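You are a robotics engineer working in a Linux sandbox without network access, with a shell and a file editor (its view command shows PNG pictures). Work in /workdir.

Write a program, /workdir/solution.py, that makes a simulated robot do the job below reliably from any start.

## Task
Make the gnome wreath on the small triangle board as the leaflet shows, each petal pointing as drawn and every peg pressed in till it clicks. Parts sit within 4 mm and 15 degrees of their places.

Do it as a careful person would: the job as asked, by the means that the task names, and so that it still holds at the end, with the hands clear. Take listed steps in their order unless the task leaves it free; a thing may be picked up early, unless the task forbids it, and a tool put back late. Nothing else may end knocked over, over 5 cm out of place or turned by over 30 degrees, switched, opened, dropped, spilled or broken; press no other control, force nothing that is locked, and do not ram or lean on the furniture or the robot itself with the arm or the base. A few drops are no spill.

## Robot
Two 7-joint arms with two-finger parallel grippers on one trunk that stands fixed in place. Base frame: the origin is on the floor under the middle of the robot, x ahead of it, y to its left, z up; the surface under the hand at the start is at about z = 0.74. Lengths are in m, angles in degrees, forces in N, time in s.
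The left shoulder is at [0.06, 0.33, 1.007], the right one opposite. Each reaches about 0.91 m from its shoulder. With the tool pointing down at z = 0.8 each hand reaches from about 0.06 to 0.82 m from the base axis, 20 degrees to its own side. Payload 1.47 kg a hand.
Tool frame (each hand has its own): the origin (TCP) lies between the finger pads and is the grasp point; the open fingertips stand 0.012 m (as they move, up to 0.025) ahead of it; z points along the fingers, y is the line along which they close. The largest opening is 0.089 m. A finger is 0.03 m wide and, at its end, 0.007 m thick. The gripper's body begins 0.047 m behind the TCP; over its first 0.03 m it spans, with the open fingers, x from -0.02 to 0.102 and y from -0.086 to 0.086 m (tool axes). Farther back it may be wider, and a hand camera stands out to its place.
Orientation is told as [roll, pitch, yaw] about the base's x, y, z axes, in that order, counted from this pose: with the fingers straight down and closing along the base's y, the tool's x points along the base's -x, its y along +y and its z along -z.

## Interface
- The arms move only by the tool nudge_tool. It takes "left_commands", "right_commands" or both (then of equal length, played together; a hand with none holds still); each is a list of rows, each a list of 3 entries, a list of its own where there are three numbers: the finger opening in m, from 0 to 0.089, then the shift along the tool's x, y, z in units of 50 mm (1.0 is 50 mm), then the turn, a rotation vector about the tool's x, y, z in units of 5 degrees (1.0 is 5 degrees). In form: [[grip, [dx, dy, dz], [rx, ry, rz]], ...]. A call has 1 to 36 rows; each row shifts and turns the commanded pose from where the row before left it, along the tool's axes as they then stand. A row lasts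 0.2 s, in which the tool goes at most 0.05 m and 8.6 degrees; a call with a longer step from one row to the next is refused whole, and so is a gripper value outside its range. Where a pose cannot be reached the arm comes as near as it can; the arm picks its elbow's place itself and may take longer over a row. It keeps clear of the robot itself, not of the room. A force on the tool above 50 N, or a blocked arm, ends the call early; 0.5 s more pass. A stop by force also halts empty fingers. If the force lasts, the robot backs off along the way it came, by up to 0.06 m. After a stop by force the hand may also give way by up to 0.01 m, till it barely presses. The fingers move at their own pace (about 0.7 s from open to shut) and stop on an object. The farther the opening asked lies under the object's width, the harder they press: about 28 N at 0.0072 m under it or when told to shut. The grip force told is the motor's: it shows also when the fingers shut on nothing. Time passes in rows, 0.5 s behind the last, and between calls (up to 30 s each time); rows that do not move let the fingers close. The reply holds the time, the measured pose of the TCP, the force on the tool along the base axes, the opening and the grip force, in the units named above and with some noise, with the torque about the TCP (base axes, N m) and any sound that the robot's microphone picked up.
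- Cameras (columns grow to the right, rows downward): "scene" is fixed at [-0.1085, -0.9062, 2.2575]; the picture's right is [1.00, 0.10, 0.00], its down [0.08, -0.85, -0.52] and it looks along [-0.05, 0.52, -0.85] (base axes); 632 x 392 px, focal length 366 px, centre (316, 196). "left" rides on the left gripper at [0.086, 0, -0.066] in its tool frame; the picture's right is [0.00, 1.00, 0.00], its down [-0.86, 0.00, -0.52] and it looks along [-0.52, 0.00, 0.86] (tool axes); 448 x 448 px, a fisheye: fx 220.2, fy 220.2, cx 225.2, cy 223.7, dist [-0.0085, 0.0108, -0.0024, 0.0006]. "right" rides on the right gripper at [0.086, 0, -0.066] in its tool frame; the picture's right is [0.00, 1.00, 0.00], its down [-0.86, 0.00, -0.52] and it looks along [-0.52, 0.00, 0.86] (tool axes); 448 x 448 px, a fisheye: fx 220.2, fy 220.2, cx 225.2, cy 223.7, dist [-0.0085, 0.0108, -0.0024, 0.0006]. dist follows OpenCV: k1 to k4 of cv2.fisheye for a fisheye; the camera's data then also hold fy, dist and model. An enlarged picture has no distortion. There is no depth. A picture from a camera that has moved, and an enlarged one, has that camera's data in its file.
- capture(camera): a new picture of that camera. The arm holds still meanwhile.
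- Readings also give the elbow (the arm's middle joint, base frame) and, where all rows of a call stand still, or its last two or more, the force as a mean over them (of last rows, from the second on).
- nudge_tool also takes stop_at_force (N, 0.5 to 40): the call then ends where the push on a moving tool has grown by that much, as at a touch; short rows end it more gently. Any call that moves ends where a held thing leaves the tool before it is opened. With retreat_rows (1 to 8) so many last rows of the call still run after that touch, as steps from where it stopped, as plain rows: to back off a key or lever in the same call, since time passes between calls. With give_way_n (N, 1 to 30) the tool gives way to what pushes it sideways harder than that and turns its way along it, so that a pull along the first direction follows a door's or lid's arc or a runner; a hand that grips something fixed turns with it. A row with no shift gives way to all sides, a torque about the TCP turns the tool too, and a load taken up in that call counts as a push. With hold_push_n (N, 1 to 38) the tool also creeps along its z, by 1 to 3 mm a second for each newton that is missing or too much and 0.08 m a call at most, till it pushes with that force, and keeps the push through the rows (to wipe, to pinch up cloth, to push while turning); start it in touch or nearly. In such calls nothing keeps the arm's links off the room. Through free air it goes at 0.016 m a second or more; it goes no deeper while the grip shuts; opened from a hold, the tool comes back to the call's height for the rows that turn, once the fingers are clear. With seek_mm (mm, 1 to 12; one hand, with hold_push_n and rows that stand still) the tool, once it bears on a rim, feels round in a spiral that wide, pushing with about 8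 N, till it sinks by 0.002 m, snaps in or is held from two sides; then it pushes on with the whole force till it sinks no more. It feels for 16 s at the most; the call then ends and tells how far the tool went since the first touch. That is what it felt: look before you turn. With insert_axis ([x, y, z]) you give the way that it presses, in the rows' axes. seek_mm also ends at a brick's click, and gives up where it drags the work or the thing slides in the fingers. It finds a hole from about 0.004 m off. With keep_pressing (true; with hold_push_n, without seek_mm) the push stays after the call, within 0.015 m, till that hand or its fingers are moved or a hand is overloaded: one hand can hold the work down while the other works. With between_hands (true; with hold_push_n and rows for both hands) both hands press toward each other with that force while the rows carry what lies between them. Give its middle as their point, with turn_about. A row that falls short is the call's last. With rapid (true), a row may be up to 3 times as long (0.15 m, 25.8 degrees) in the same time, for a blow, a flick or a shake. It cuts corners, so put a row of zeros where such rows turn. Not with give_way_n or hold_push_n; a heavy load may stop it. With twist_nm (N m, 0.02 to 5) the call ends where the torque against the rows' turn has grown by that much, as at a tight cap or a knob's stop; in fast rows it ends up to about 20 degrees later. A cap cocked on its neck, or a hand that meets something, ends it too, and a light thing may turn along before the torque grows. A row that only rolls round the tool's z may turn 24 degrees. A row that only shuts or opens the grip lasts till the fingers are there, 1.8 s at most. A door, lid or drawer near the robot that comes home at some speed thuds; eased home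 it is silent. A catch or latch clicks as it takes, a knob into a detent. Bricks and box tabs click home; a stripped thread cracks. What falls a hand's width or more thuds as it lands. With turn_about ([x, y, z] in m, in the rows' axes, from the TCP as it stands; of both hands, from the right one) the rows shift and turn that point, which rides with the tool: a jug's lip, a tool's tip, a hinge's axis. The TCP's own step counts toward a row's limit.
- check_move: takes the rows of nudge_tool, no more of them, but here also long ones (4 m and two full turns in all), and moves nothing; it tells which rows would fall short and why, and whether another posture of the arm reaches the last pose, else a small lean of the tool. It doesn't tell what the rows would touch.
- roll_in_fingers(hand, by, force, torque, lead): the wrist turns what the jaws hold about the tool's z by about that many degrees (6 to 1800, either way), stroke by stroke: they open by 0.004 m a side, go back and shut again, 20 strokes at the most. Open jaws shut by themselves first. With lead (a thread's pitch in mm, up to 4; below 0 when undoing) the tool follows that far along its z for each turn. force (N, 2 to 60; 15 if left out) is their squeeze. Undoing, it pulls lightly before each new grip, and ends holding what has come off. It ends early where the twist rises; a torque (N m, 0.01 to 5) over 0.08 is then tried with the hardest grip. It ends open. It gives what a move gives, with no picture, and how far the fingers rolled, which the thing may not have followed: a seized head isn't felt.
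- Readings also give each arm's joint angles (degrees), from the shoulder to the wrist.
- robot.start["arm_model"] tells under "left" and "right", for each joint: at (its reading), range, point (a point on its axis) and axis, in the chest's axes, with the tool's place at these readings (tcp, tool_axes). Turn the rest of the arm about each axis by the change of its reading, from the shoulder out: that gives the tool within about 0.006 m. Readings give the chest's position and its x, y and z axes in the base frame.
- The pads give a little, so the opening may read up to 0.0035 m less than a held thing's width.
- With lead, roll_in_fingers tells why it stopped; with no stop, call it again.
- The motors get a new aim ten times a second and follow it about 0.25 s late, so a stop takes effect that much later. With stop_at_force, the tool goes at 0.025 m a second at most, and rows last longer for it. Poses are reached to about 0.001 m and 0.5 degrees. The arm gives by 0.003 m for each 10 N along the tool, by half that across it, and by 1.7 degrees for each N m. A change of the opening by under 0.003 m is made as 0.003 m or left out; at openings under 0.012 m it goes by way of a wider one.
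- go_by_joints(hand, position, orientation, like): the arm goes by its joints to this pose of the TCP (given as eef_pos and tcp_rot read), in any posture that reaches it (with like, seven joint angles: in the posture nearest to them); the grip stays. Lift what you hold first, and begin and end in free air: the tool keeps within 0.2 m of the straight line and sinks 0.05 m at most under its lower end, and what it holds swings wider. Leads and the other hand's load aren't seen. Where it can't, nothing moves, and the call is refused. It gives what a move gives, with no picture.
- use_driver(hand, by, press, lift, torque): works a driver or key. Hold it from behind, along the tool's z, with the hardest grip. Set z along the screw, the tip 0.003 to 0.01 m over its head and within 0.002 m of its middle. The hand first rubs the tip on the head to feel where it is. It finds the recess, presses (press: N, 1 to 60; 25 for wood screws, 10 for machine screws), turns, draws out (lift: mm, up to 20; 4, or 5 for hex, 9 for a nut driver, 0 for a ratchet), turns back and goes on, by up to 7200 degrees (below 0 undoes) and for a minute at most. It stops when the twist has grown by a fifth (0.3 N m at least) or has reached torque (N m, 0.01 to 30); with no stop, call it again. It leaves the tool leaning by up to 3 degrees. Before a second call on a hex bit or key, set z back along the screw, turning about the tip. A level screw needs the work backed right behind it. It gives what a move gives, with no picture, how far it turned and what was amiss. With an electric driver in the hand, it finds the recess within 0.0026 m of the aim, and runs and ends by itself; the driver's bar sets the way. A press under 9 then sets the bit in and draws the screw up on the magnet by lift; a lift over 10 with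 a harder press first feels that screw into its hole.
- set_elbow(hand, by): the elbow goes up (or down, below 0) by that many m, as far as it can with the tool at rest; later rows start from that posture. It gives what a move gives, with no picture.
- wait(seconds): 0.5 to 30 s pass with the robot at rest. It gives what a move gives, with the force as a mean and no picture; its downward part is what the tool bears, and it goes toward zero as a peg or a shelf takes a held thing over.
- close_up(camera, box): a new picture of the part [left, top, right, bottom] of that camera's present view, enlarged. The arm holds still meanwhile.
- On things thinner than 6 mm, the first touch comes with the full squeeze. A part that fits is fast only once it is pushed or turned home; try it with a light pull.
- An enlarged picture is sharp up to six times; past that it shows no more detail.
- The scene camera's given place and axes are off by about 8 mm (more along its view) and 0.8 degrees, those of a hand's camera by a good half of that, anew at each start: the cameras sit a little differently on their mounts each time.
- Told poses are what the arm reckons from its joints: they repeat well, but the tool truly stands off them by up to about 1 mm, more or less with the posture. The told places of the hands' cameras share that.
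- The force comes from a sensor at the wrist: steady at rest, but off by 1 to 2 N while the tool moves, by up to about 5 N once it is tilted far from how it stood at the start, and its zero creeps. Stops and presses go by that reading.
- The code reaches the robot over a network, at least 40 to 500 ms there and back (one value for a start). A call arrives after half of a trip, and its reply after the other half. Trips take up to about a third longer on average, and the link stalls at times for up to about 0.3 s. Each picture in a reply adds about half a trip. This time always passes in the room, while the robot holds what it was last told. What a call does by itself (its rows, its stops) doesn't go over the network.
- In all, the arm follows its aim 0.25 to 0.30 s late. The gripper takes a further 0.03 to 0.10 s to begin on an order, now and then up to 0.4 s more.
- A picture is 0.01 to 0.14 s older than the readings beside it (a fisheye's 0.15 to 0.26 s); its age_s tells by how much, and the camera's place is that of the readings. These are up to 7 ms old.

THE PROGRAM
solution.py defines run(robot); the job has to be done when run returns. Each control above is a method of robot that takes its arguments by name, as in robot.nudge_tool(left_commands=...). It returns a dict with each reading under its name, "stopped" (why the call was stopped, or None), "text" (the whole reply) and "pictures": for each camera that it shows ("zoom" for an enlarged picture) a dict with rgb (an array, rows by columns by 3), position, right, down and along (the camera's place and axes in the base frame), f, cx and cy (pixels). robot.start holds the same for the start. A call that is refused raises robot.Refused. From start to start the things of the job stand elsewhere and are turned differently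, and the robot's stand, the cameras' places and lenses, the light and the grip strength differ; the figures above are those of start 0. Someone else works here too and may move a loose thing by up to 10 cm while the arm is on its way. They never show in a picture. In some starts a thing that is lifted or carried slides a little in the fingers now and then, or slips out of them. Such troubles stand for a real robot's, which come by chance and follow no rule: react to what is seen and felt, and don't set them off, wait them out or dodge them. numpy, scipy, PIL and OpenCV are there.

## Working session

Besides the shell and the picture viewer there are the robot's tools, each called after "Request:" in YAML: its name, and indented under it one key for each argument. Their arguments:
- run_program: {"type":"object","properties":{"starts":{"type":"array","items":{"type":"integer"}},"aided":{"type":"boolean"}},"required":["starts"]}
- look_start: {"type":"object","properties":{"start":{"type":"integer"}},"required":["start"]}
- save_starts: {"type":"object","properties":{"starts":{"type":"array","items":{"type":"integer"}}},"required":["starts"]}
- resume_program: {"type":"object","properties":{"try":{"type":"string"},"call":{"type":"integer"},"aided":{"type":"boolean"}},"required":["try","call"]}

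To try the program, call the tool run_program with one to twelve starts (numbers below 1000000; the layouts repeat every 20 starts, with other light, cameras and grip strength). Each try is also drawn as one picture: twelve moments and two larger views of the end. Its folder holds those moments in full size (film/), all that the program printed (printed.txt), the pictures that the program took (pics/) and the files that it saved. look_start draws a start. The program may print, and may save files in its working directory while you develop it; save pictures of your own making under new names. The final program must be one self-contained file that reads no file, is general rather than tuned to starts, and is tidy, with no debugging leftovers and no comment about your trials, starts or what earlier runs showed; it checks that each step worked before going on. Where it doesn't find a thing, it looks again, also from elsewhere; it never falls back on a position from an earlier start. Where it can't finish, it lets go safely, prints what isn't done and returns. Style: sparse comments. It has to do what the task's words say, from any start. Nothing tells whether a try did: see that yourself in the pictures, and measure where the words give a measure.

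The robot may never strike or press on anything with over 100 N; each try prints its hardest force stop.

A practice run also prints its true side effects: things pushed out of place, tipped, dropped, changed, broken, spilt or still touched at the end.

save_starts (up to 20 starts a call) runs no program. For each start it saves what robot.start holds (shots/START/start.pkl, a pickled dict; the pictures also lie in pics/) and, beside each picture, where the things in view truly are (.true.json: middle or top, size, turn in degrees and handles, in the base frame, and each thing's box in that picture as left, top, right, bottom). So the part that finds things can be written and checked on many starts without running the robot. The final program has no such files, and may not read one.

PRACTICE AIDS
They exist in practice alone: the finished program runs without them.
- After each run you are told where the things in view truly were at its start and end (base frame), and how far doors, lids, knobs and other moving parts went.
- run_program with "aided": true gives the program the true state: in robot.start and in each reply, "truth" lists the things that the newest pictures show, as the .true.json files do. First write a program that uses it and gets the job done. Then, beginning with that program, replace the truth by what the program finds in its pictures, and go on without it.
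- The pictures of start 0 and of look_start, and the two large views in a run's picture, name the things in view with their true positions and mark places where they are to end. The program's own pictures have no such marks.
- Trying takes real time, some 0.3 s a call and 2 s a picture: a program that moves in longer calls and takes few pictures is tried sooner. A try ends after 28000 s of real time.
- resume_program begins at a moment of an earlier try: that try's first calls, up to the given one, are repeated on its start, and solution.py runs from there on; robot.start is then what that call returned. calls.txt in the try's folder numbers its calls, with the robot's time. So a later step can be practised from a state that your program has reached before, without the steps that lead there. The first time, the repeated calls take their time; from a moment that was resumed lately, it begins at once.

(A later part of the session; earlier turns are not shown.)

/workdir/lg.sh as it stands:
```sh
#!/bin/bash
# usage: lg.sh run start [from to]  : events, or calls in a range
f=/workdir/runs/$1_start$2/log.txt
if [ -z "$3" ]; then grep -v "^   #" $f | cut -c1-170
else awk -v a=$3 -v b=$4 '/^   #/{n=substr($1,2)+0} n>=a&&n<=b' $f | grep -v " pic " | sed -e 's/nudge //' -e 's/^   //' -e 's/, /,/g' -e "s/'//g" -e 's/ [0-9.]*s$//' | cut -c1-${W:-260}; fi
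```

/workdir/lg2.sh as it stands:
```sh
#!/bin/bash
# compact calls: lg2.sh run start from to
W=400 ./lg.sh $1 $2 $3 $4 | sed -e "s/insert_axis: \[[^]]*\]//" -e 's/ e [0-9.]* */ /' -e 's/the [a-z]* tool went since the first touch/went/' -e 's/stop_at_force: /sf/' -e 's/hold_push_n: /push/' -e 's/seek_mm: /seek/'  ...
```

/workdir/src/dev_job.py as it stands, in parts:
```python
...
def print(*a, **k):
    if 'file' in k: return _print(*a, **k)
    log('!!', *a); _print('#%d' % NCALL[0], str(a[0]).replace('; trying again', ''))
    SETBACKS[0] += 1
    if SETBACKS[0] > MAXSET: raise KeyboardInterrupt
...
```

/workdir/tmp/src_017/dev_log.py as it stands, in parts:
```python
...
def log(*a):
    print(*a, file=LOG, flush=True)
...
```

```bash
cd /workdir && Q=1 ./lg2.sh 019 24 0 59 | cut -c1-150; ls runs/019_start24 runs/019_start24/pics | head -50
```

```text
#1 3.2 r 12  [.3594,-.5405,1.0491] [.1,.1,-90.2] F [.3,.0,.0] w.0887 q [29,-38,-48,123,-27,84,-98] 
#2 5.6 go_by r 0  [.3605,-.5395,1.05] [.1,.1,-90.0] F [.1,.1,-.2] w.0887 q [-32,-22,-2,125,0,77,-124] 
#3 9.4 l 14  [.4504,-.0444,1.0531] [-.1,-.2,89.9] F [.1,-.1,.0] w.0887 q [36,12,8,87,-2,80,-44] 
#5 12.5 l 7  [.4495,.1363,1.0527] [.2,.0,90.0] F [.0,-.1,.2] w.0887 q [25,-8,0,112,0,76,-63] 
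#7 17.2 l 11  [.3602,.5384,1.0486] [.0,.1,90.1] F [-.1,-.1,.0] w.0887 q [9,-28,-35,124,-16,79,-109] 
#8 20.0 go_by l 0  [.3595,.5407,1.0508] [-.2,.2,90.0] F [.1,-.1,.1] w.0887 q [-32,-22,-2,124,0,77,-124] 
#9 23.6 r 13  [.4492,-.1363,1.0527] [.0,-.1,-90.1] F [-.1,.1,.0] w.0887 q [-16,-11,39,112,7,77,-69] 
#11 27.8 r 11  [.36,-.5407,1.0498] [-.1,.0,-90.1] F [-.1,-.1,-.4] w.0887 q [-31,-21,-2,124,-1,77,-124] 
#12 32.2 l 17  [.4142,-.02,.9247] [.0,.4,-25.6] F [-.2,.1,.0] w.0887 q [12,9,33,114,-6,58,-156] 
#14 36.7 l 14  [.3525,-.0382,.9203] [-9.0,-23.5,66.3] F [.0,-.1,.0] w.0887 q [32,9,31,116,-31,67,-36] 
#16 40.1 l 9  [.4526,.0604,.9021] [9.1,23.5,66.5] F [-.1,-.3,.0] w.0887 q [5,12,19,114,21,64,-101] 
#18 44.8 l 15  [.3157,.0585,.8944] [10.9,27.9,157.3] F [.0,.0,.0] w.0887 q [16,-32,41,165,55,16,-16] 
#20 48.4 l 9  [.5543,.0946,.9855] [-.1,.0,149.9] F [.0,.0,-.1] w.0887 q [-10,18,42,95,-13,71,4] 
#22 51.2 l 6  [.5037,.2143,.9864] [-.1,.0,149.9] F [.2,-.2,-.1] w.0887 q [-23,-3,37,116,2,65,-17] 
#24 54.1 l 6  [.5543,.3344,.986] [.1,-.1,150.1] F [-.1,-.1,-.1] w.0887 q [-29,4,29,109,-2,67,-28] 
#26 57.0 l 6  [.5035,.4539,.9864] [.1,.0,150.1] F [.0,.0,.0] w.0887 q [-36,-2,20,116,1,66,-46] 
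#28 59.9 l 6  [.5548,.5744,.9863] [.1,-.1,150.1] F [.0,.0,.1] w.0887 q [-45,16,21,94,-6,70,-52] 
#30 62.8 l 6  [.4339,.5138,.9864] [.1,-.1,150.1] F [.0,.0,.2] w.0887 q [-47,-11,19,125,4,65,-59] 
#32 65.7 l 6  [.3846,.3944,.9858] [-.1,.0,150.0] F [.0,.1,-.1] w.0887 q [-40,-31,24,139,13,69,-53] 
#34 68.6 l 6  [.4341,.2736,.9863] [-.1,.0,150.0] F [-.2,.1,-.1] w.0887 q [-36,-24,39,131,16,68,-35] 
#36 71.5 l 6  [.384,.1534,.9861] [-.1,.0,150.0] F [-.1,.0,.0] w.0887 q [-28,-31,47,132,24,71,-22] 
#38 74.4 l 6  [.4344,.0339,.987] [.0,.0,150.0] F [-.1,.0,.1] w.0887 q [-58,-9,93,112,9,67,0] 
#40 78.1 l 10  [.3889,.1369,.9863] [-.1,.1,90.1] F [.1,-.2,.0] w.0887 q [-18,-25,42,131,18,68,-75] 
#42 81.0 l 6  [.3387,.257,.986] [-.1,.1,90.2] F [.2,.0,.0] w.0887 q [-17,-42,25,146,18,74,-93] 
#44 83.9 l 6  [.3892,.3771,.9858] [.0,-.1,89.7] F [.0,-.1,.0] w.0887 q [-27,-29,16,139,8,68,-106] 
#46 86.8 l 6  [.3387,.4971,.986] [.0,-.1,89.7] F [.1,-.2,-.1] w.0887 q [-34,-29,3,141,1,68,-122] 
#48 89.7 l 6  [.3892,.6169,.9855] [.1,.0,90.2] F [.1,-.1,.0] w.0887 q [-37,-6,-3,121,0,65,-130] 
#50 93.3 l 10  [.3437,.5147,.9858] [.0,.0,29.9] F [.1,.2,.1] w.0887 q [-12,-27,-17,138,-8,68,-175] 
#52 96.2 l 6  [.293,.3942,.9861] [.0,.0,29.9] F [.2,.0,-.1] w.0887 q [-9,-48,-4,152,-3,76,-161] 
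#54 99.1 l 6  [.3437,.2738,.9866] [-.1,.0,30.0] F [-.1,.1,.0] w.0887 q [-1,-37,10,146,6,71,-145] 
#56 102.0 l 6  [.2934,.155,.9865] [-.1,.0,29.9] F [.1,.0,.0] w.0887 q [7,-40,24,145,16,73,-129] 
#58 104.9 l 6  [.344,.0341,.9863] [-.1,.1,29.9] F [.1,.1,.1] w.0887 q [2,-16,39,126,11,66,-113] 
!! Giving up: too few of the boards holes are seen.
!! Not pressed in: 5 x white petal,4 x white petal,1 x brim,1 x nose,2 x white petal,2 x red petal,3 x red petal,1 x pompom,1 x snowflake
runs/019_start24:
calls.txt
film
film.png
log.txt
pics
printed.txt
rec.pkl
solution.py

runs/019_start24/pics:
000_left.json
000_left.png
000_right.json
000_right.png
000_scene.json
000_scene.png
005_zoom.json
005_zoom.png
008_zoom.json
008_zoom.png
013_zoom.json
013_zoom.png
017_zoom.json
017_zoom.png
020_zoom.json
020_zoom.png
022_zoom.json
022_zoom.png
025_zoom.json
025_zoom.png
027_zoom.json
027_zoom.png
030_zoom.json
030_zoom.png
032_zoom.json
032_zoom.png
035_zoom.json
035_zoom.png
037_zoom.json
037_zoom.png
040_zoom.json
040_zoom.png
042_zoom.json
042_zoom.png
045_zoom.json
045_zoom.png
047_zoom.json
047_zoom.png
050_zoom.json
```

```bash
cd /workdir && python - <<'E'
import cv2,numpy as np,glob
f=sorted(glob.glob('runs/019_start24/pics/*zoom.png'))[:8]
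ims=[cv2.resize(cv2.imread(x),(400,400)) for x in f]
print([cv2.imread(x).shape for x in f])
cv2.imwrite('tmp/a.png',np.vstack([np.hstack(ims[:4]),np.hstack(ims[4:8])]))
E
cat runs/019_start24/pics/005_zoom.json
```

```text
[(448, 448, 3), (448, 448, 3), (448, 448, 3), (448, 448, 3), (448, 448, 3), (448, 448, 3), (448, 448, 3), (448, 448, 3)]
{"position": [0.4495, -0.131, 1.1185], "right": [-1.0, 0.0017, -0.0035], "down": [-0.0004, 0.8545, 0.5193], "along": [0.0039, 0.5193, -0.8545], "f": 255.5, "cx": 224.2, "cy": 315.3, "age_s": 0.187}
```

View /workdir/tmp/a.png

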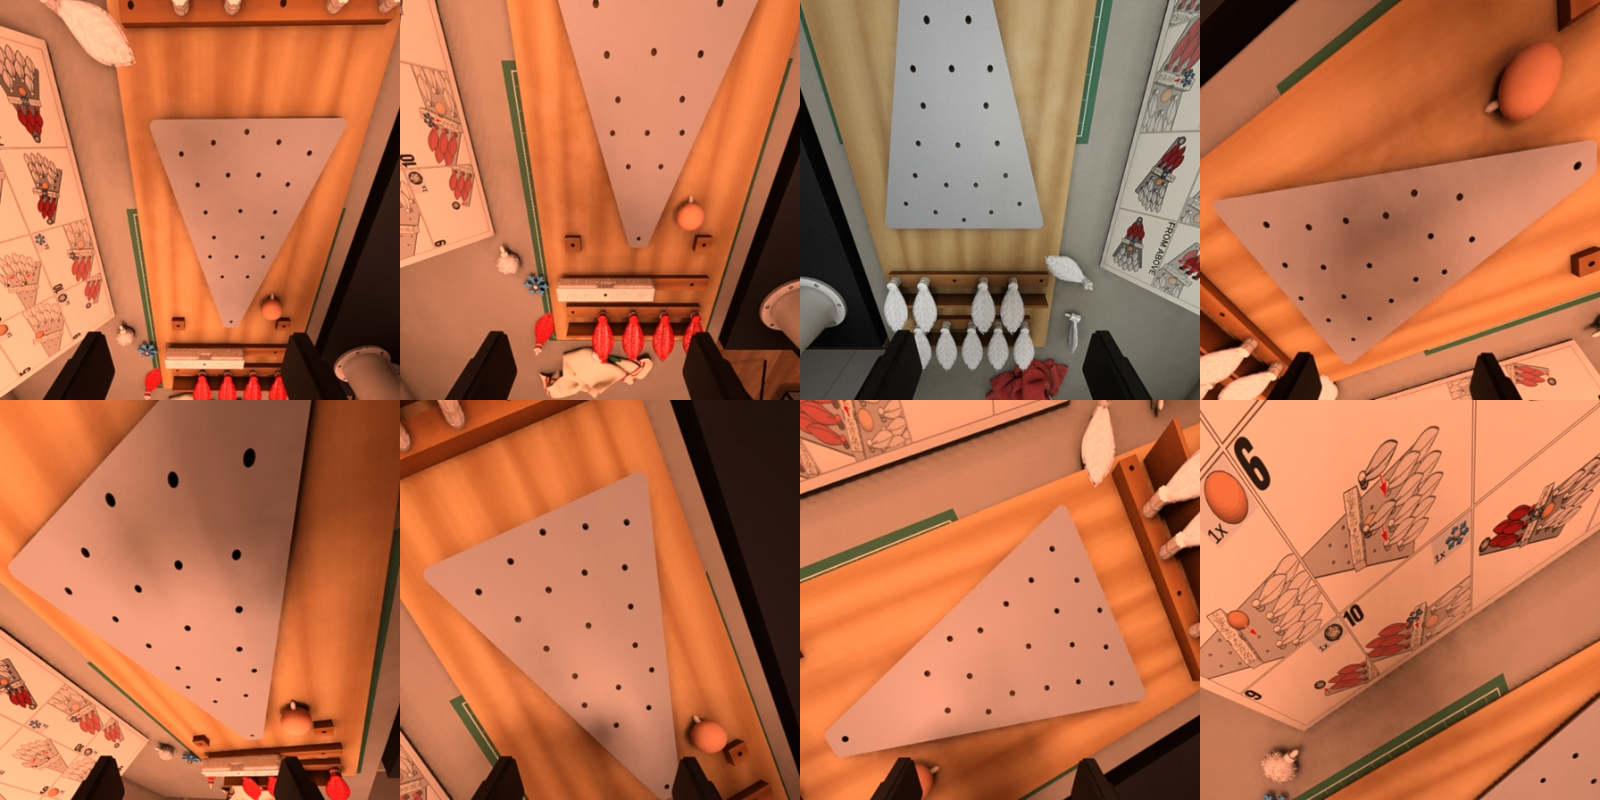

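Request:
save_starts:
  starts: [1000,1001,1002,1003,1004,1005,1006,1007,1008,1009,1010,1011,1012,1013,1014,1015,1016,1017,1018,1019]

```text
shots/1000: start.pkl, pics/000_scene.true.json, pics/000_right.true.json, pics/000_left.true.json
shots/1001: start.pkl, pics/000_scene.true.json, pics/000_right.true.json, pics/000_left.true.json
shots/1002: start.pkl, pics/000_scene.true.json, pics/000_right.true.json, pics/000_left.true.json
shots/1003: start.pkl, pics/000_scene.true.json, pics/000_right.true.json, pics/000_left.true.json
shots/1004: start.pkl, pics/000_scene.true.json, pics/000_right.true.json, pics/000_left.true.json
shots/1005: start.pkl, pics/000_scene.true.json, pics/000_right.true.json, pics/000_left.true.json
shots/1006: start.pkl, pics/000_scene.true.json, pics/000_right.true.json, pics/000_left.true.json
shots/1007: start.pkl, pics/000_scene.true.json, pics/000_right.true.json, pics/000_left.true.json
shots/1008: start.pkl, pics/000_scene.true.json, pics/000_right.true.json, pics/000_left.true.json
shots/1009: start.pkl, pics/000_scene.true.json, pics/000_right.true.json, pics/000_left.true.json
shots/1010: start.pkl, pics/000_scene.true.json, pics/000_right.true.json, pics/000_left.true.json
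shots/1011: start.pkl, pics/000_scene.true.json, pics/000_right.true.json, pics/000_left.true.json
shots/1012: start.pkl, pics/000_scene.true.json, pics/000_right.true.json, pics/000_left.true.json
shots/1013: start.pkl, pics/000_scene.true.json, pics/000_right.true.json, pics/000_left.true.json
shots/1014: start.pkl, pics/000_scene.true.json, pics/000_right.true.json, pics/000_left.true.json
shots/1015: start.pkl, pics/000_scene.true.json, pics/000_right.true.json, pics/000_left.true.json
shots/1016: start.pkl, pics/000_scene.true.json, pics/000_right.true.json, pics/000_left.true.json
shots/1017: start.pkl, pics/000_scene.true.json, pics/000_right.true.json, pics/000_left.true.json
shots/1018: start.pkl, pics/000_scene.true.json, pics/000_right.true.json, pics/000_left.true.json
shots/1019: start.pkl, pics/000_scene.true.json, pics/000_right.true.json, pics/000_left.true.json
```

Request:
save_starts:
  starts: [1020,1021,1022,1023,1024,1025,1026,1027,1028,1029,1030,1031,1032,1033,1034,1035,1036,1037,1038,1039]

```text
shots/1020: start.pkl, pics/000_scene.true.json, pics/000_right.true.json, pics/000_left.true.json
shots/1021: start.pkl, pics/000_scene.true.json, pics/000_right.true.json, pics/000_left.true.json
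shots/1022: start.pkl, pics/000_scene.true.json, pics/000_right.true.json, pics/000_left.true.json
shots/1023: start.pkl, pics/000_scene.true.json, pics/000_right.true.json, pics/000_left.true.json
shots/1024: start.pkl, pics/000_scene.true.json, pics/000_right.true.json, pics/000_left.true.json
shots/1025: start.pkl, pics/000_scene.true.json, pics/000_right.true.json, pics/000_left.true.json
shots/1026: start.pkl, pics/000_scene.true.json, pics/000_right.true.json, pics/000_left.true.json
shots/1027: start.pkl, pics/000_scene.true.json, pics/000_right.true.json, pics/000_left.true.json
shots/1028: start.pkl, pics/000_scene.true.json, pics/000_right.true.json, pics/000_left.true.json
shots/1029: start.pkl, pics/000_scene.true.json, pics/000_right.true.json, pics/000_left.true.json
shots/1030: start.pkl, pics/000_scene.true.json, pics/000_right.true.json, pics/000_left.true.json
shots/1031: start.pkl, pics/000_scene.true.json, pics/000_right.true.json, pics/000_left.true.json
shots/1032: start.pkl, pics/000_scene.true.json, pics/000_right.true.json, pics/000_left.true.json
shots/1033: start.pkl, pics/000_scene.true.json, pics/000_right.true.json, pics/000_left.true.json
shots/1034: start.pkl, pics/000_scene.true.json, pics/000_right.true.json, pics/000_left.true.json
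shots/1035: start.pkl, pics/000_scene.true.json, pics/000_right.true.json, pics/000_left.true.json
shots/1036: start.pkl, pics/000_scene.true.json, pics/000_right.true.json, pics/000_left.true.json
shots/1037: start.pkl, pics/000_scene.true.json, pics/000_right.true.json, pics/000_left.true.json
shots/1038: start.pkl, pics/000_scene.true.json, pics/000_right.true.json, pics/000_left.true.json
shots/1039: start.pkl, pics/000_scene.true.json, pics/000_right.true.json, pics/000_left.true.json
```

Request:
save_starts:
  starts: [1040,1041,1042,1043,1044,1045,1046,1047,1048,1049,1050,1051,1052,1053,1054,1055,1056,1057,1058,1059]

```text
shots/1040: start.pkl, pics/000_scene.true.json, pics/000_right.true.json, pics/000_left.true.json
shots/1041: start.pkl, pics/000_scene.true.json, pics/000_right.true.json, pics/000_left.true.json
shots/1042: start.pkl, pics/000_scene.true.json, pics/000_right.true.json, pics/000_left.true.json
shots/1043: start.pkl, pics/000_scene.true.json, pics/000_right.true.json, pics/000_left.true.json
shots/1044: start.pkl, pics/000_scene.true.json, pics/000_right.true.json, pics/000_left.true.json
shots/1045: start.pkl, pics/000_scene.true.json, pics/000_right.true.json, pics/000_left.true.json
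shots/1046: start.pkl, pics/000_scene.true.json, pics/000_right.true.json, pics/000_left.true.json
shots/1047: start.pkl, pics/000_scene.true.json, pics/000_right.true.json, pics/000_left.true.json
shots/1048: start.pkl, pics/000_scene.true.json, pics/000_right.true.json, pics/000_left.true.json
shots/1049: start.pkl, pics/000_scene.true.json, pics/000_right.true.json, pics/000_left.true.json
shots/1050: start.pkl, pics/000_scene.true.json, pics/000_right.true.json, pics/000_left.true.json
shots/1051: start.pkl, pics/000_scene.true.json, pics/000_right.true.json, pics/000_left.true.json
shots/1052: start.pkl, pics/000_scene.true.json, pics/000_right.true.json, pics/000_left.true.json
shots/1053: start.pkl, pics/000_scene.true.json, pics/000_right.true.json, pics/000_left.true.json
shots/1054: start.pkl, pics/000_scene.true.json, pics/000_right.true.json, pics/000_left.true.json
shots/1055: start.pkl, pics/000_scene.true.json, pics/000_right.true.json, pics/000_left.true.json
shots/1056: start.pkl, pics/000_scene.true.json, pics/000_right.true.json, pics/000_left.true.json
shots/1057: start.pkl, pics/000_scene.true.json, pics/000_right.true.json, pics/000_left.true.json
shots/1058: start.pkl, pics/000_scene.true.json, pics/000_right.true.json, pics/000_left.true.json
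shots/1059: start.pkl, pics/000_scene.true.json, pics/000_right.true.json, pics/000_left.true.json
```

```bash
cd /workdir && python - <<'E'
import cv2,numpy as np,glob
ims=[]
for s in range(1000,1060):
    for c in ('left','right'):
        im=cv2.resize(cv2.imread(f'shots/{s}/pics/000_{c}.png'),(150,150),interpolation=cv2.INTER_AREA)
        cv2.putText(im,str(s)[2:]+c[0],(2,12),0,.45,(0,255,0),1);ims.append(im)
cv2.imwrite('tmp/a.png',np.vstack([np.hstack(ims[k:k+12]) for k in range(0,120,12)]))
E
```

```text
(no output)
```

View /workdir/tmp/a.png

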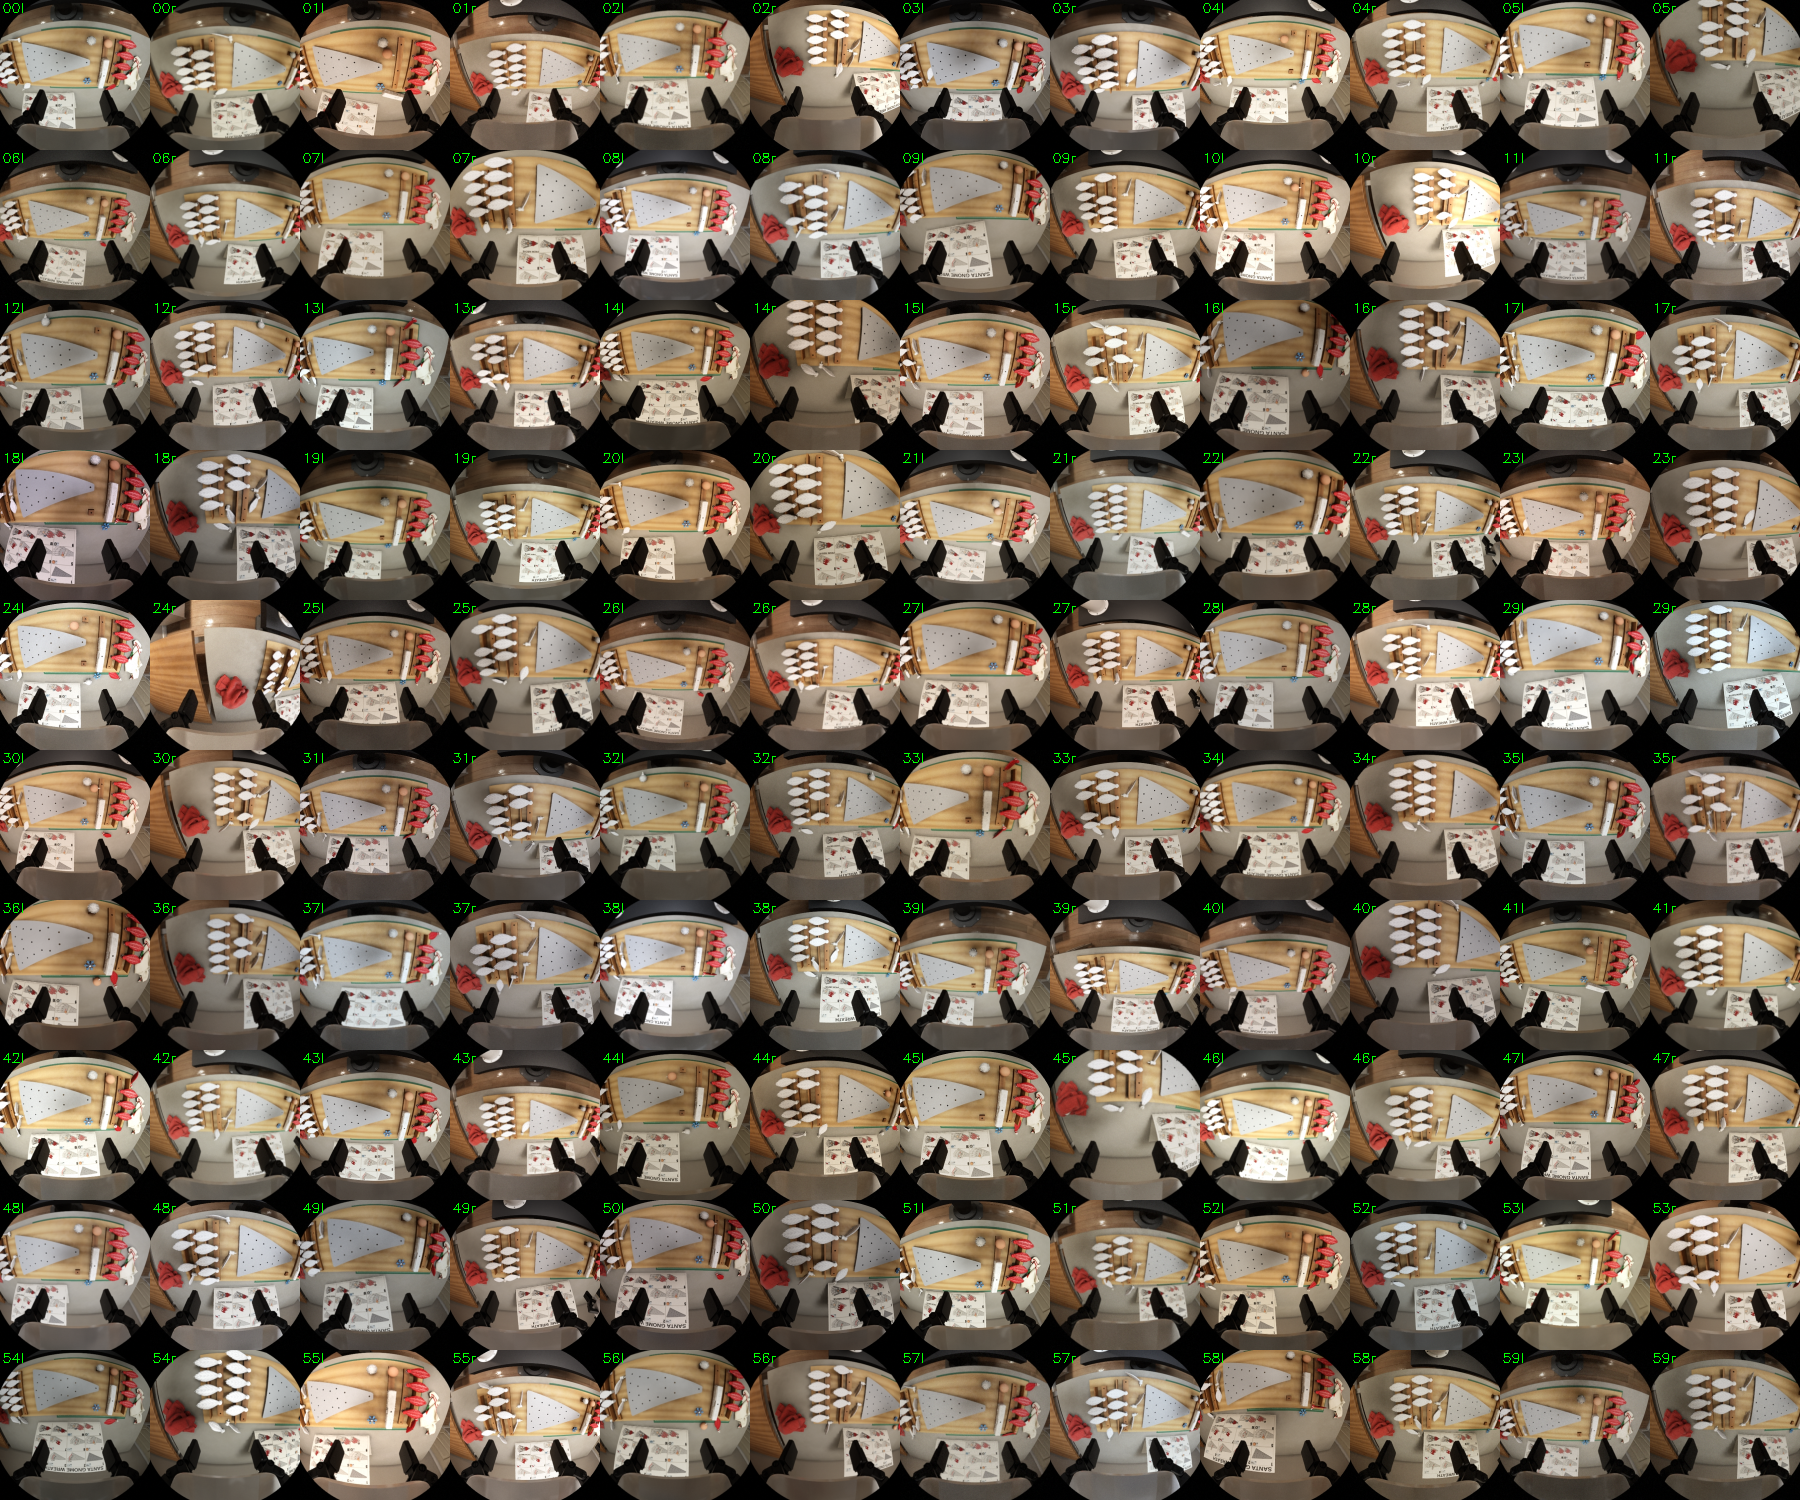

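```bash
cd /workdir && cat > ev.sh <<'E'
#!/bin/bash
# compact events with call numbers: ev.sh run start [from to]
awk -v a=${3:-0} -v b=${4:-99999} '/^   #/{n=substr($1,2)+0;next} n>=a&&n<=b{print n,$0}' /workdir/runs/$1_start$2/log.txt | grep -v refused | sed -e 's/, /,/g' -e 's/ petal//' -e 's/ mm / /' -e 's/ deg//' -e 's/\([[ ,-]\)0\.\([0-9]\)/\1.\2/g' -e 's/\.0\([],]\)/\1/g' -e 's/; trying again//' -e 's/HANDOVER from/HO/' -e 's/INSPECT/INS/' -e 's/  */ /g' -e 's/ tilts* / t/' -e 's/ skew 0//' | cut -c1-120
E
chmod +x ev.sh; ./ev.sh 019 27 | grep -v "LAST\|BOARD"
```

```text
101 STOCK 16 20 [] [.39 .0473 .7621] [('white',[.42,.55,.77]),('white petal',[.35,.57,.76]),('white petal',[.35,.57,.77]
101 === FILL white [88,-121,]
113 EXAMINE white [ .415 -.166 .768] True [.1,.6,-1.1] [1,-2,-1]
113 PICK white loose [ .415 -.166 .768] right p1 w11/27 at[48,-10,33] z[-.2,-1,-.1] t9
129 INS .62 w4.1 [-,.4,-2.5] [0,3,0]
129 HO right p0 w17/33 at[-5,0,6] z[,,-1] t68 68
146 INS .53 w14.4 [-1.7,-.1,-1.5] [0,1,0]
146 PRESS left t0 goal [ .478 -.0702 .7911]
155 !! the white didn't find its hole
164 INS .50 w13.2 [-4.5,.1,-4.1] [0,-16,0]
164 HO left p1 w11/27 at[48,10,33] z[-.2,1,-.1] t44 44
182 INS .68 w4.1 [1.8,-.2,-1] [0,-1,0]
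182 HO right p0 w17/33 at[-5,0,6] z[,,-1] t43 43
199 INS .51 w13.2 [-.5,.3,.7] [-4,1,2]
199 PRESS left t3 goal [ .4776 -.0671 .7938]
206 === FILL white [,-146,]
218 EXAMINE white [ .548 -.365 .762] True [-.1,.1,-.8] [1,-1,0]
229 EXAMINE white [ .535 -.237 .77 ] True [.4,.2,.1] [1,-1,0]
229 PICK white loose [ .535 -.237 .77 ] right p1 w6/22 at[0,0,-2] z[,,1] t40 skew 16
245 INS .54 w4.1 [.6,.7,4.1] [-12,-2,13]
245 HO right p0 w17/33 at[-5,0,6] z[,,-1] t83 83
264 INS .56 w13.2 [-.2,-1.3,-6.9] [10,-6,-1]
264 HO left p1 w11/27 at[48,10,33] z[-.2,1,-.1] t48 48
281 INS .62 w4.1 [3.3,.5,-1.8] [0,0,-1]
281 HO right p0 w17/33 at[-5,0,6] z[,,-1] t42 42
298 INS .54 w14.4 [-2,-.1,-1.3] [0,1,0]
298 PRESS left t1 goal [ .3914 -.0928 .7912]
306 === FILL white [44,-134,]
306 PICK white racked [ .444 -.359 .782] right p0 w17/33 at[-5,0,6] z[,,-1] t0
323 INS .65 w13.7 [.7,.3,-1] [0,0,0]
323 PRESS right t0 goal [ .4357 -.078 .7916]
331 === FILL white [-44,-134,]
331 PICK white racked [ .417 -.252 .782] right p0 w17/33 at[-5,0,6] z[,,-1] t0
347 INS .56 w14.9 [.6,.3,-1.2] [0,-1,0]
347 PRESS right t0 goal [ .3466 -.0812 .7915]
355 === FILL white [-88,-121,]
355 PICK white racked [ .363 -.252 .782] right p0 w17/33 at[-5,0,6] z[,,-1] t0
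371 INS .57 w14.4 [.1,.2,-.9] [0,-2,0]
371 PRESS right t1 goal [ .3009 -.0701 .7916]
379 === FILL white [22,-94,]
379 PICK white racked [ .39 -.359 .782] right p0 w17/33 at[-5,0,6] z[,,-1] t0
395 INS .56 w13.9 [1,.3,-2.8] [0,1,0]
395 PRESS right t0 goal [ .4092 -.0424 .79 ]
403 === FILL white [-22,-94,]
403 PICK white loose [ .548 -.365 .762] right p1 w43/59 at[44,0,36] z[-.4,,.9] t11
409 !! the white slipped out
421 LOOKFOR white [ .561 -.369 .76 ] 1
421 EXAMINE white [ .561 -.369 .76 ] False [,,] [0,0,0]
432 EXAMINE white [ .55 -.356 .762] True [-.3,-.2,-.2] [0,0,0]
432 PICK white loose [ .55 -.356 .762] right p1 w43/59 at[44,0,36] z[-.4,,.9] t11
438 !! the fingers didn't close on the white as meant
439 PICK white racked [ .309 -.251 .782] right p0 w17/33 at[-5,0,6] z[,,-1] t0
455 INS .57 w14.9 [1.4,.2,-2.3] [0,0,0]
455 PRESS right t0 goal [ .3637 -.0456 .7907]
464 === FILL white [66,-81,]
464 PICK white racked [ .336 -.358 .782] right p0 w17/33 at[-5,0,6] z[,,-1] t0
471 !! the white slipped out
483 LOOKFOR white [ .337 -.315 .76 ] 1
483 EXAMINE white [ .337 -.315 .76 ] False [,,] [0,0,0]
483 PICK white racked [ .255 -.251 .782] right p0 w17/33 at[-5,0,6] z[,,-1] t0
501 INS .63 w14.9 [.7,.2,-3.1] [0,1,0]
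501 PRESS right t1 goal [ .4505 -.0312 .7901]
507 === FILL white [-66,-81,]
507 PICK white racked [ .282 -.358 .782] right p0 w17/33 at[-5,0,6] z[,,-1] t0
524 INS .63 w13.2 [.4,.1,-3.2] [0,3,0]
524 PRESS right t3 goal [ .3162 -.0345 .7894]
530 === FILL brim [,,]
530 PICK brim racked [.445 .319 .775] left p0 w31/47 at[0,0,11] z[,,-1] t0
548 INS .59 w18.7 [-.1,.3,-.6] [0,0,0]
548 PRESS left t0 goal [.3816 .0427 .797 ]
556 === FILL nose [,-43,]
556 PICK nose racked [.285 .319 .778] left p0 w41/57 at[-3,0,11] z[-.3,,-1] t14
573 INS .79 w24.5 [-.4,.2,-.7] [0,0,-1]
573 PRESS left t15 goal [ .3821 -.0067 .7953]
581 === FILL white [54,-41,]
593 EXAMINE white [ .338 -.358 .783] True [-.4,.7,-.2] [0,0,0]
593 PICK white loose [ .338 -.358 .783] right p0 w17/33 at[-5,0,6] z[,,-1] t1
610 INS .62 w13.7 [-.7,.3,-1.2] [0,-1,0]
610 PRESS right t0 goal [.4343 .0045 .7914]
618 === FILL white [-54,-41,]
629 EXAMINE white [ .547 -.365 .763] True [-1.2,-7.6,.7] [-1,0,-1]
629 PICK white loose [ .547 -.365 .763] right p1 w43/59 at[44,0,36] z[-.4,,.9] t11
646 INS .28 w4.3 [-105.7,-8.2,-19.6] [-13,136,90]
646 SETDOWN right white
673 LOOKFOR white [ .62 -.329 .767] 1
673 EXAMINE white [ .62 -.329 .767] False [,,] [0,0,0]
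684 EXAMINE white [ .626 -.31 .757] True [.1,-.3,-] [0,0,0]
684 PICK white loose [ .626 -.31 .757] right p2 w17/33 at[-4,0,11] z[-.4,,.9] t11
693 !! the white slipped out
704 LOOKFOR white [ .584 -.21 .76 ] 1
704 EXAMINE white [ .584 -.21 .76 ] False [,,] [0,0,0]
715 EXAMINE white [ .586 -.313 .761] True [,-.1,-1] [1,-1,0]
715 PICK white loose [ .586 -.313 .761] right p1 w11/27 at[58,8,38] z[-.2,1,-.1] t11
731 INS .60 w3.6 [-1.2,-.8,-1.9] [0,2,-1]
731 HO right p0 w17/33 at[-5,0,6] z[,,-1] t51 51
750 INS .55 w13.2 [-1.1,.6,.4] [-5,1,3]
750 PRESS left t4 goal [.3235 .0027 .7933]
760 === FILL red [23,75,]
760 PICK red racked [.51 .422 .782] left p0 w17/33 at[-5,0,6] z[,,-1] t0
777 INS .70 w14.4 [.6,.3,-.6] [0,-1,0]
777 PRESS left t1 goal [.4013 .1132 .7929]
785 === FILL red [-23,75,]
785 PICK red racked [.45 .423 .782] left p0 w17/33 at[-5,0,6] z[,,-1] t0
801 INS .71 w14.4 [1.1,.3,-1] [0,0,0]
801 PRESS left t0 goal [.3535 .1122 .7919]
808 !! the red didn't find its hole
817 INS .68 w13.9 [.6,.1,-.9] [0,3,0]
817 PRESS left t2 goal [.3526 .1112 .7908]
827 === FILL red [,35,]
827 PICK red racked [.39 .423 .782] left p0 w25/41 at[2,0,6] z[,,-1] t0
843 INS .69 w20.4 [.7,-,-.6] [0,-2,0]
843 PRESS left t2 goal [.3756 .081 .793 ]
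851 === FILL red [46,35,]
851 PICK red racked [.329 .423 .782] left p0 w25/41 at[2,0,6] z[,,-1] t0
867 INS .62 w20.4 [.1,.1,-.8] [0,-3,0]
867 PRESS left t2 goal [.4213 .0815 .7915]
876 TAMP red
883 === FILL red [-46,35,]
894 EXAMINE red [.274 .494 .748] True [-,.9,.5] [-1,0,0]
894 PICK red loose [.274 .494 .748] left p0 w25/41 at[2,0,6] z[,,-1] t38 skew 16
912 INS .57 w17.3 [-.1,7.5,-5.7] [-42,2,-17]
912 HO left p1 w11/27 at[40,0,30] z[-.9,,-.4] t34 34
930 INS .68 w3.6 [.1,-,1.3] [0,1,0]
930 HO right p0 w25/41 at[2,0,6] z[,,-1] t33 33
948 INS .71 w19.2 [1.6,.2,1.6] [0,0,0]
948 PRESS left t0 goal [.3281 .0797 .7938]
956 TAMP red
963 === FILL pompom [,182,]
963 PICK pompom racked [.279 .241 .779] left p0 w38/54 at[-2,1,14] z[-.2,.1,-1] t14
980 INS .73 w20.4 [-1.2,.3,-.9] [0,1,0]
980 PRESS left t15 goal [.3709 .2291 .7985]
987 !! the pompom didn't find its hole
996 INS .70 w34.1 [-2.3,-.4,-.1] [2,-4,-4]
996 PRESS left t12 goal [.3688 .2279 .7982]
1012 TAMP pompom
1031 EXAMINE pompom [.358 .224 .774] True [-7.1,-16.9,5.7] [-68,7,-5]
1031 PICK pompom loose [.358 .224 .774] left p0 w38/54 at[1,4,20] z[.2,.7,-.7] t25
1048 INS .74 w19.7 [.7,-.2,-2.1] [2,7,-2]
1048 PRESS left t40 goal [.3684 .2313 .7978]
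1070 === FILL red [-23,75,]
1082 EXAMINE red [.355 .141 .795] True [12.4,-11.5,13.9] [8,-119,-56]
1082 PICK red loose [.355 .141 .795] right p1 w11/27 at[54,5,36] z[-.7,.6,-.3] t39
1084 !! the right hand didn't get where it was sent
1084 PICK red loose [.355 .141 .795] left p1 w11/27 at[52,0,35] z[-.9,,-.4] t61
1088 !! the red isn't where it was
1100 EXAMINE red [.355 .144 .797] True [.2,2.1,2.9] [-1,2,1]
1100 PICK red loose [.355 .144 .797] left p1 w11/20 at[54,5,36] z[-.7,.6,-.3] t24 skew 16
1107 !! the fingers didn't close on the red as meant
1119 EXAMINE red [.362 .143 .791] True [12.1,-.3,-2.1] [-14,40,25]
1119 PICK red loose [.362 .143 .791] left p1 w11/20 at[52,3,35] z[-.9,.3,-.4] t50
1126 !! the fingers didn't close on the red as meant
1138 TAMP pompom
1150 TAMP red
1159 TAMP red
1189 LOOKFOR red [.363 .143 .791] 1
1189 EXAMINE red [.363 .143 .791] False [,,] [0,0,0]
1201 EXAMINE red [.326 .146 .797] True [-.8,-.7,-1] [1,-1,-1]
1201 PICK red loose [.326 .146 .797] left p1 w11/20 at[54,-5,36] z[-.7,-.6,-.3] t60 skew 16
1220 INS .57 w4.8 [-31.1,25.3,-49.4] [165,-6,-70]
1220 HO left p0 w17/33 at[-5,0,6] z[,,-1] t69 69
```

```bash
cd /workdir && ./lg2.sh 019 27 146 156; ./lg2.sh 019 27 801 809;  ./lg2.sh 019 27 981 1019; ./lg2.sh 019 27 1049 1084
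```

```text
#146 248.2 r 10  [.3603,-.541,1.0504] [.0,.1,-90.1] F [-.2,-.4,-.2] w.0888  
INSPECT 0.53 w14.4 [-1.7,-.1,-1.5] mm [0,1,0] deg
PRESS left tilt 0 goal [ 0.478  -.0702  0.7911]
#147 256.2 l 17  [.4776,-.07,.891] [.1,-.7,89.6] F [-.3,.0,-.4] w.0139  
BOARD 0.85 [1.2,1.8,-.0] mm [0,0,0] deg
#149 257.6 l 3  [.4787,-.0685,.8216] [.0,-.6,89.7] F [.4,.0,.3] w.0139  
#150 260.3 l 13 {sf6} [.4794,-.0676,.8031] [.1,-.7,89.6] F [.0,-.2,-.2] w.0139  {stopped in row 11 (left hand): "the force on the tool changed by as much as was asked; the commanded pose now
#151 261.3 l 2  [.4797,-.0685,.803] [.0,-.6,89.6] F [-1.2,1.1,5.6] w.0139  
#152 262.3 l 2  [.4799,-.0701,.8022] [-.1,-.5,89.6] F [-.7,.3,10.9] w.0139  
#153 263.3 l 2  [.4797,-.0721,.8007] [-.3,-.2,89.4] F [-1.7,-1.3,14.4] w.0137  
#154 264.4 l 2  [.4796,-.0736,.7988] [-.4,-.1,89.4] F [-2.5,-1.5,18.6] w.0137  
#155 265.4 l 2  [.4781,-.0714,.7993] [-.2,-.4,89.5] F [.7,-2.9,4.5] w.0132  
!! the white petal didnt find its hole; trying again
#156 267.2 l 6  [.4768,-.0683,.8445] [.2,-.9,89.6] F [-.2,-.2,-.2] w.0132  
#801 1496.7 r 10  [.3605,-.5399,1.0508] [.0,-.1,-90.2] F [.2,-.3,-.1] w.0888  
INSPECT 0.71 w14.4 [1.1,.3,-1.0] mm [0,0,0] deg
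PRESS left tilt 0 goal [.3535 0.1122 0.7919]
#802 1501.3 l 17  [.3524,.112,.8917] [.2,.3,90.0] F [.6,-.4,-.3] w.0144  
BOARD 0.86 [-.8,-.0,-.0] mm [0,0,0] deg
#804 1502.7 l 3  [.3519,.1122,.8213] [.2,.3,90.0] F [.4,-.5,-.7] w.0144  
#805 1505.2 l 12 {sf6} [.3528,.1115,.8038] [.2,.3,90.1] F [.6,-.3,-.6] w.0144  {stopped in row 10 (left hand): "the force on the tool changed by as much as was asked; the commanded pose now 
#806 1506.2 l 2  [.3533,.1112,.8037] [.2,.2,90.1] F [-2.0,1.7,9.3] w.0144  
#807 1507.2 l 2  [.3534,.1117,.803] [.0,.2,90.1] F [-3.9,3.5,18.8] w.0139  
#808 1508.2 l 2  [.3504,.1139,.8037] [-.1,.5,90.1] F [.2,-.3,-.9] w.0139  
!! the red petal didnt find its hole; trying again
#809 1510.1 l 6  [.3506,.1132,.8547] [-.1,.5,90.1] F [.5,-.5,-.9] w.0139  
#981 1851.7 l 30  [.371,.2289,.8981] [.0,-15.7,-104.2] F [.0,-.4,-.4] w.0204  
BOARD 0.62 [-1.6,-1.2,-.0] mm [0,0,0] deg
#983 1853.0 l 3  [.3701,.2269,.8288] [-.3,-16.0,-104.2] F [.5,-.4,-.4] w.03  
#984 1855.7 l 13 {sf6} [.3713,.2284,.8101] [-.2,-15.9,-104.2] F [.5,-.2,-.4] w.0343  {stopped in row 10 (left hand): "the force on the tool changed by as much as was asked; the commanded pos
#985 1856.7 l 2  [.3717,.2285,.81] [-.4,-16.0,-104.2] F [-3.6,.1,11.0] w.0343  
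#986 1857.8 l 2  [.3735,.229,.8091] [.4,-16.0,-104.3] F [-1.2,.5,20.1] w.0341  
#987 1858.8 l 2  [.3693,.2282,.8112] [.0,-15.9,-104.2] F [.2,-.2,-.4] w.0341  
!! the pompom didnt find its hole; trying again
#988 1860.6 l 6  [.3683,.2289,.8613] [.0,-15.9,-104.2] F [.2,.0,-.5] w.0341  
#989 1864.2 l 15  [.4198,-.0002,.9704] [55.0,4.4,177.0] F [.1,-.1,-.3] w.0336  
#990 1867.5 r 13  [.4203,-.1457,.9877] [.2,60.3,-90.1] F [-2.2,-3.2,2.5] w.0888  
#992 1870.2 l 10  [.42,.0004,.9704] [31.5,47.9,129.2] F [.7,-.1,.0] w.0336  
#994 1872.9 l 10  [.4194,-.0002,.9703] [-39.2,42.4,39.6] F [.3,-.2,-.4] w.0336  
#996 1875.9 r 11  [.36,-.5402,1.0513] [.2,.2,-90.2] F [.2,-.6,-.1] w.0888  
INSPECT 0.70 w34.1 [-2.3,-.4,-.1] mm [2,-4,-4] deg
PRESS left tilt 12 goal [.3688 0.2279 0.7982]
#997 1891.4 l 30  [.3678,.2286,.8982] [2.8,-11.7,-108.0] F [.2,-.4,-.3] w.0336  
BOARD 0.63 [-.5,-.3,-.0] mm [0,0,0] deg
#999 1892.7 l 3  [.3691,.2271,.828] [2.8,-11.7,-108.0] F [.1,-.5,-.2] w.0336  
#1000 1895.2 l 12 {sf6} [.3695,.2275,.8102] [2.8,-11.7,-108.0] F [.1,-.4,-.1] w.0336  {stopped in row 10 (left hand): "the force on the tool changed by as much as was asked; the commanded po
#1001 1896.2 l 2  [.3697,.2273,.8102] [2.8,-11.7,-108.0] F [-2.8,1.2,10.8] w.0336  
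#1002 1897.3 l 2  [.3713,.2272,.8094] [3.1,-11.9,-108.1] F [-2.8,.2,20.5] w.0336  
#1003 1898.3 l 2  [.367,.2281,.8114] [2.8,-11.7,-108.0] F [.1,-.2,-.3] w.0336  
#1004 1915.5 l 3 {push10,seek5,} [.3649,.2224,.8066] [3.5,-11.8,-109.3] F [4.3,-1.1,7.2] w.0336  {went: [-.0028,-.0054,-.0028]}  
#1005 1916.6 l 4 {sf6} [.3648,.2226,.8064] [3.4,-11.9,-109.4] F [.2,-.4,-.5] w.0336  {stopped in row 2 (left hand): "the force on the tool changed by as much as was asked; the commanded pose
#1006 1917.6 l 2  [.365,.2228,.8059] [3.6,-12.2,-109.5] F [-1.4,.3,10.0] w.0336  
#1007 1918.6 l 2  [.3656,.2242,.8047] [3.9,-11.9,-109.4] F [-.4,3.9,16.7] w.0336  
#1008 1919.6 l 2  [.3667,.2283,.801] [4.3,-11.7,-109.2] F [3.5,7.8,17.4] w.0336  
#1009 1920.6 l 2  [.3669,.2314,.7954] [4.4,-11.7,-109.1] F [5.8,7.6,13.7] w.0336  
#1010 1921.6 l 2  [.3642,.2317,.7883] [3.9,-11.9,-109.2] F [3.4,4.0,8.3] w.0336  
#1011 1923.5 l 3  [.3641,.2318,.7883] [3.9,-12.0,-109.3] F [.0,.0,-.4] w.0499  
#1012 1924.7 l 3  [.3605,.243,.8425] [3.4,-11.9,-109.6] F [.6,-.3,-.8] w.0499  
TAMP pompom
#1013 1927.0 l 8  [.3623,.226,.8876] [-.1,.1,-89.5] F [.0,-.6,-.3] w.0  
LAST 0.33 [-.9,-.3,.0] mm [0,0,-1] deg
#1015 1928.1 l 2  [.3621,.2254,.8533] [-.3,.1,-90.0] F [.1,-.1,-.3] w.0  
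#1016 1930.7 l 10 {sf6} [.363,.2255,.8294] [-.2,.1,-90.0] F [.5,-.6,-.6] w.0  
#1017 1931.8 l 2  [.3629,.2253,.8249] [-.3,.1,-90.0] F [.3,-.5,-.4] w.0  
#1018 1932.8 l 2  [.3634,.2251,.8201] [-.3,.1,-90.0] F [.5,-.4,-.5] w.0  
#1019 1933.8 l 2  [.363,.2249,.8708] [-.2,.1,-90.0] F [.1,-.3,-.9] w.0  
#1049 2040.1 l 17  [.3685,.2312,.897] [28.6,30.0,158.5] F [.3,.3,-.3] w.0197  
BOARD 0.56 [-.2,-.4,-.0] mm [0,0,0] deg
#1051 2041.5 l 3  [.3677,.2304,.8273] [29.2,29.8,159.2] F [.2,.0,-.2] w.0288  
#1052 2043.9 l 12 {sf6} [.3679,.23,.8098] [28.6,29.4,159.0] F [.4,.0,-.4] w.0331  {stopped in row 9 (left hand): "the force on the tool changed by as much as was asked; the commanded pose no
#1053 2044.9 l 2  [.368,.2304,.8097] [29.1,29.6,159.1] F [-2.3,-1.0,12.0] w.0331  
#1054 2045.9 l 2  [.3695,.2301,.8092] [29.3,30.1,159.1] F [-3.3,-2.5,23.9] w.0331  
#1055 2047.0 l 2  [.3655,.229,.8125] [28.7,29.4,159.1] F [.3,.1,-.7] w.0331  {heard: pop}  
#1056 2053.1 l 3 {push10,seek5,} [.3657,.2344,.7983] [29.8,30.0,159.4] F [.2,.9,-1.0] w.0331  {went: [-.0004,.0049,-.0111],heard: snap,stopped in row 3 (left hand): it sank and bears again,o
#1057 2054.5 l 3  [.3658,.2344,.7983] [29.6,29.9,159.3] F [-.2,-.2,-.5] w.0499  
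#1058 2056.5 l 3  [.3528,.2705,.8433] [29.6,29.9,159.3] F [.3,.2,-.4] w.0499  
#1059 2058.3 l 6  [.3402,.3014,.8813] [29.5,30.0,159.4] F [.1,.2,-.5] w.0499  
#1060 2062.9 l 20  [.3665,.2281,.9101] [.3,-.2,9.6] F [.8,-.2,-.7] w.0888  
#1061 2064.2 l 3  [.3653,.229,.9102] [.2,-.1,9.9] F [.5,.0,-.9] w.0888  
#1063 2067.1 l 11  [.3658,.2286,.9099] [.2,-.1,80.1] F [.1,-.1,-.6] w.0888  
#1065 2070.2 l 11  [.3656,.229,.9093] [.1,.0,150.3] F [.5,-.4,-.6] w.0888  
#1067 2073.2 l 11  [.3655,.2291,.91] [-.1,.2,-140.1] F [-.1,-.4,-.1] w.0888  
#1069 2076.1 l 11  [.3653,.2289,.9098] [-.3,-.2,-70.0] F [.4,-.2,-1.1] w.0888  
=== FILL red petal [-23.0,75.0,.0]
#1071 2082.9 l 25  [.3596,.5408,1.0493] [.0,.3,89.9] F [.0,-.4,-.7] w.0888  
#1072 2086.5 l 11  [.3482,.1541,.909] [.0,-.3,10.2] F [.5,-.3,-.4] w.0888  
#1073 2088.5 l 3  [.3475,.1533,.9091] [.0,-.3,10.2] F [.3,.0,-.5] w.0888  
#1075 2091.5 l 11  [.3475,.1521,.9095] [.0,.1,80.0] F [.2,-.2,-.3] w.0888  
#1077 2094.4 l 11  [.3475,.1529,.9089] [.1,.0,150.1] F [.7,.3,-.6] w.0888  
#1079 2097.3 l 11  [.3473,.1524,.9089] [-.1,.0,-140.2] F [.0,.1,-.4] w.0888  
#1081 2100.3 l 11  [.3472,.1527,.9091] [.0,.2,-70.2] F [.3,-.7,-.1] w.0888  
EXAMINE red petal [.355 0.141 0.795] True [12.4,-11.5,13.9] mm [8,-119,-56] deg
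PICK red petal loose [.355 0.141 0.795] right p1 w11/27 at[54,5,36] z[-.7,.6,-.3] tilt 39 skew 0
#1083 2108.4 l 26  [.3608,.5403,1.0492] [.3,.1,89.9] F [.4,.0,-.4] w.0888  
#1084 2114.4 r 23  [.3059,.184,.9155] [37.0,-10.4,-117.1] F [3.5,2.8,-2.1] w.0269  {right OOR: row 19 (row 19: the arm would meet the other arm; short by 0.02 m and 1.0 degrees)}  SHORT
!! the right hand didnt get where it was sent; trying again
PICK red petal loose [.355 0.141 0.795] left p1 w11/27 at[52,0,35] z[-.9,.0,-.4] tilt 61 skew 0
```

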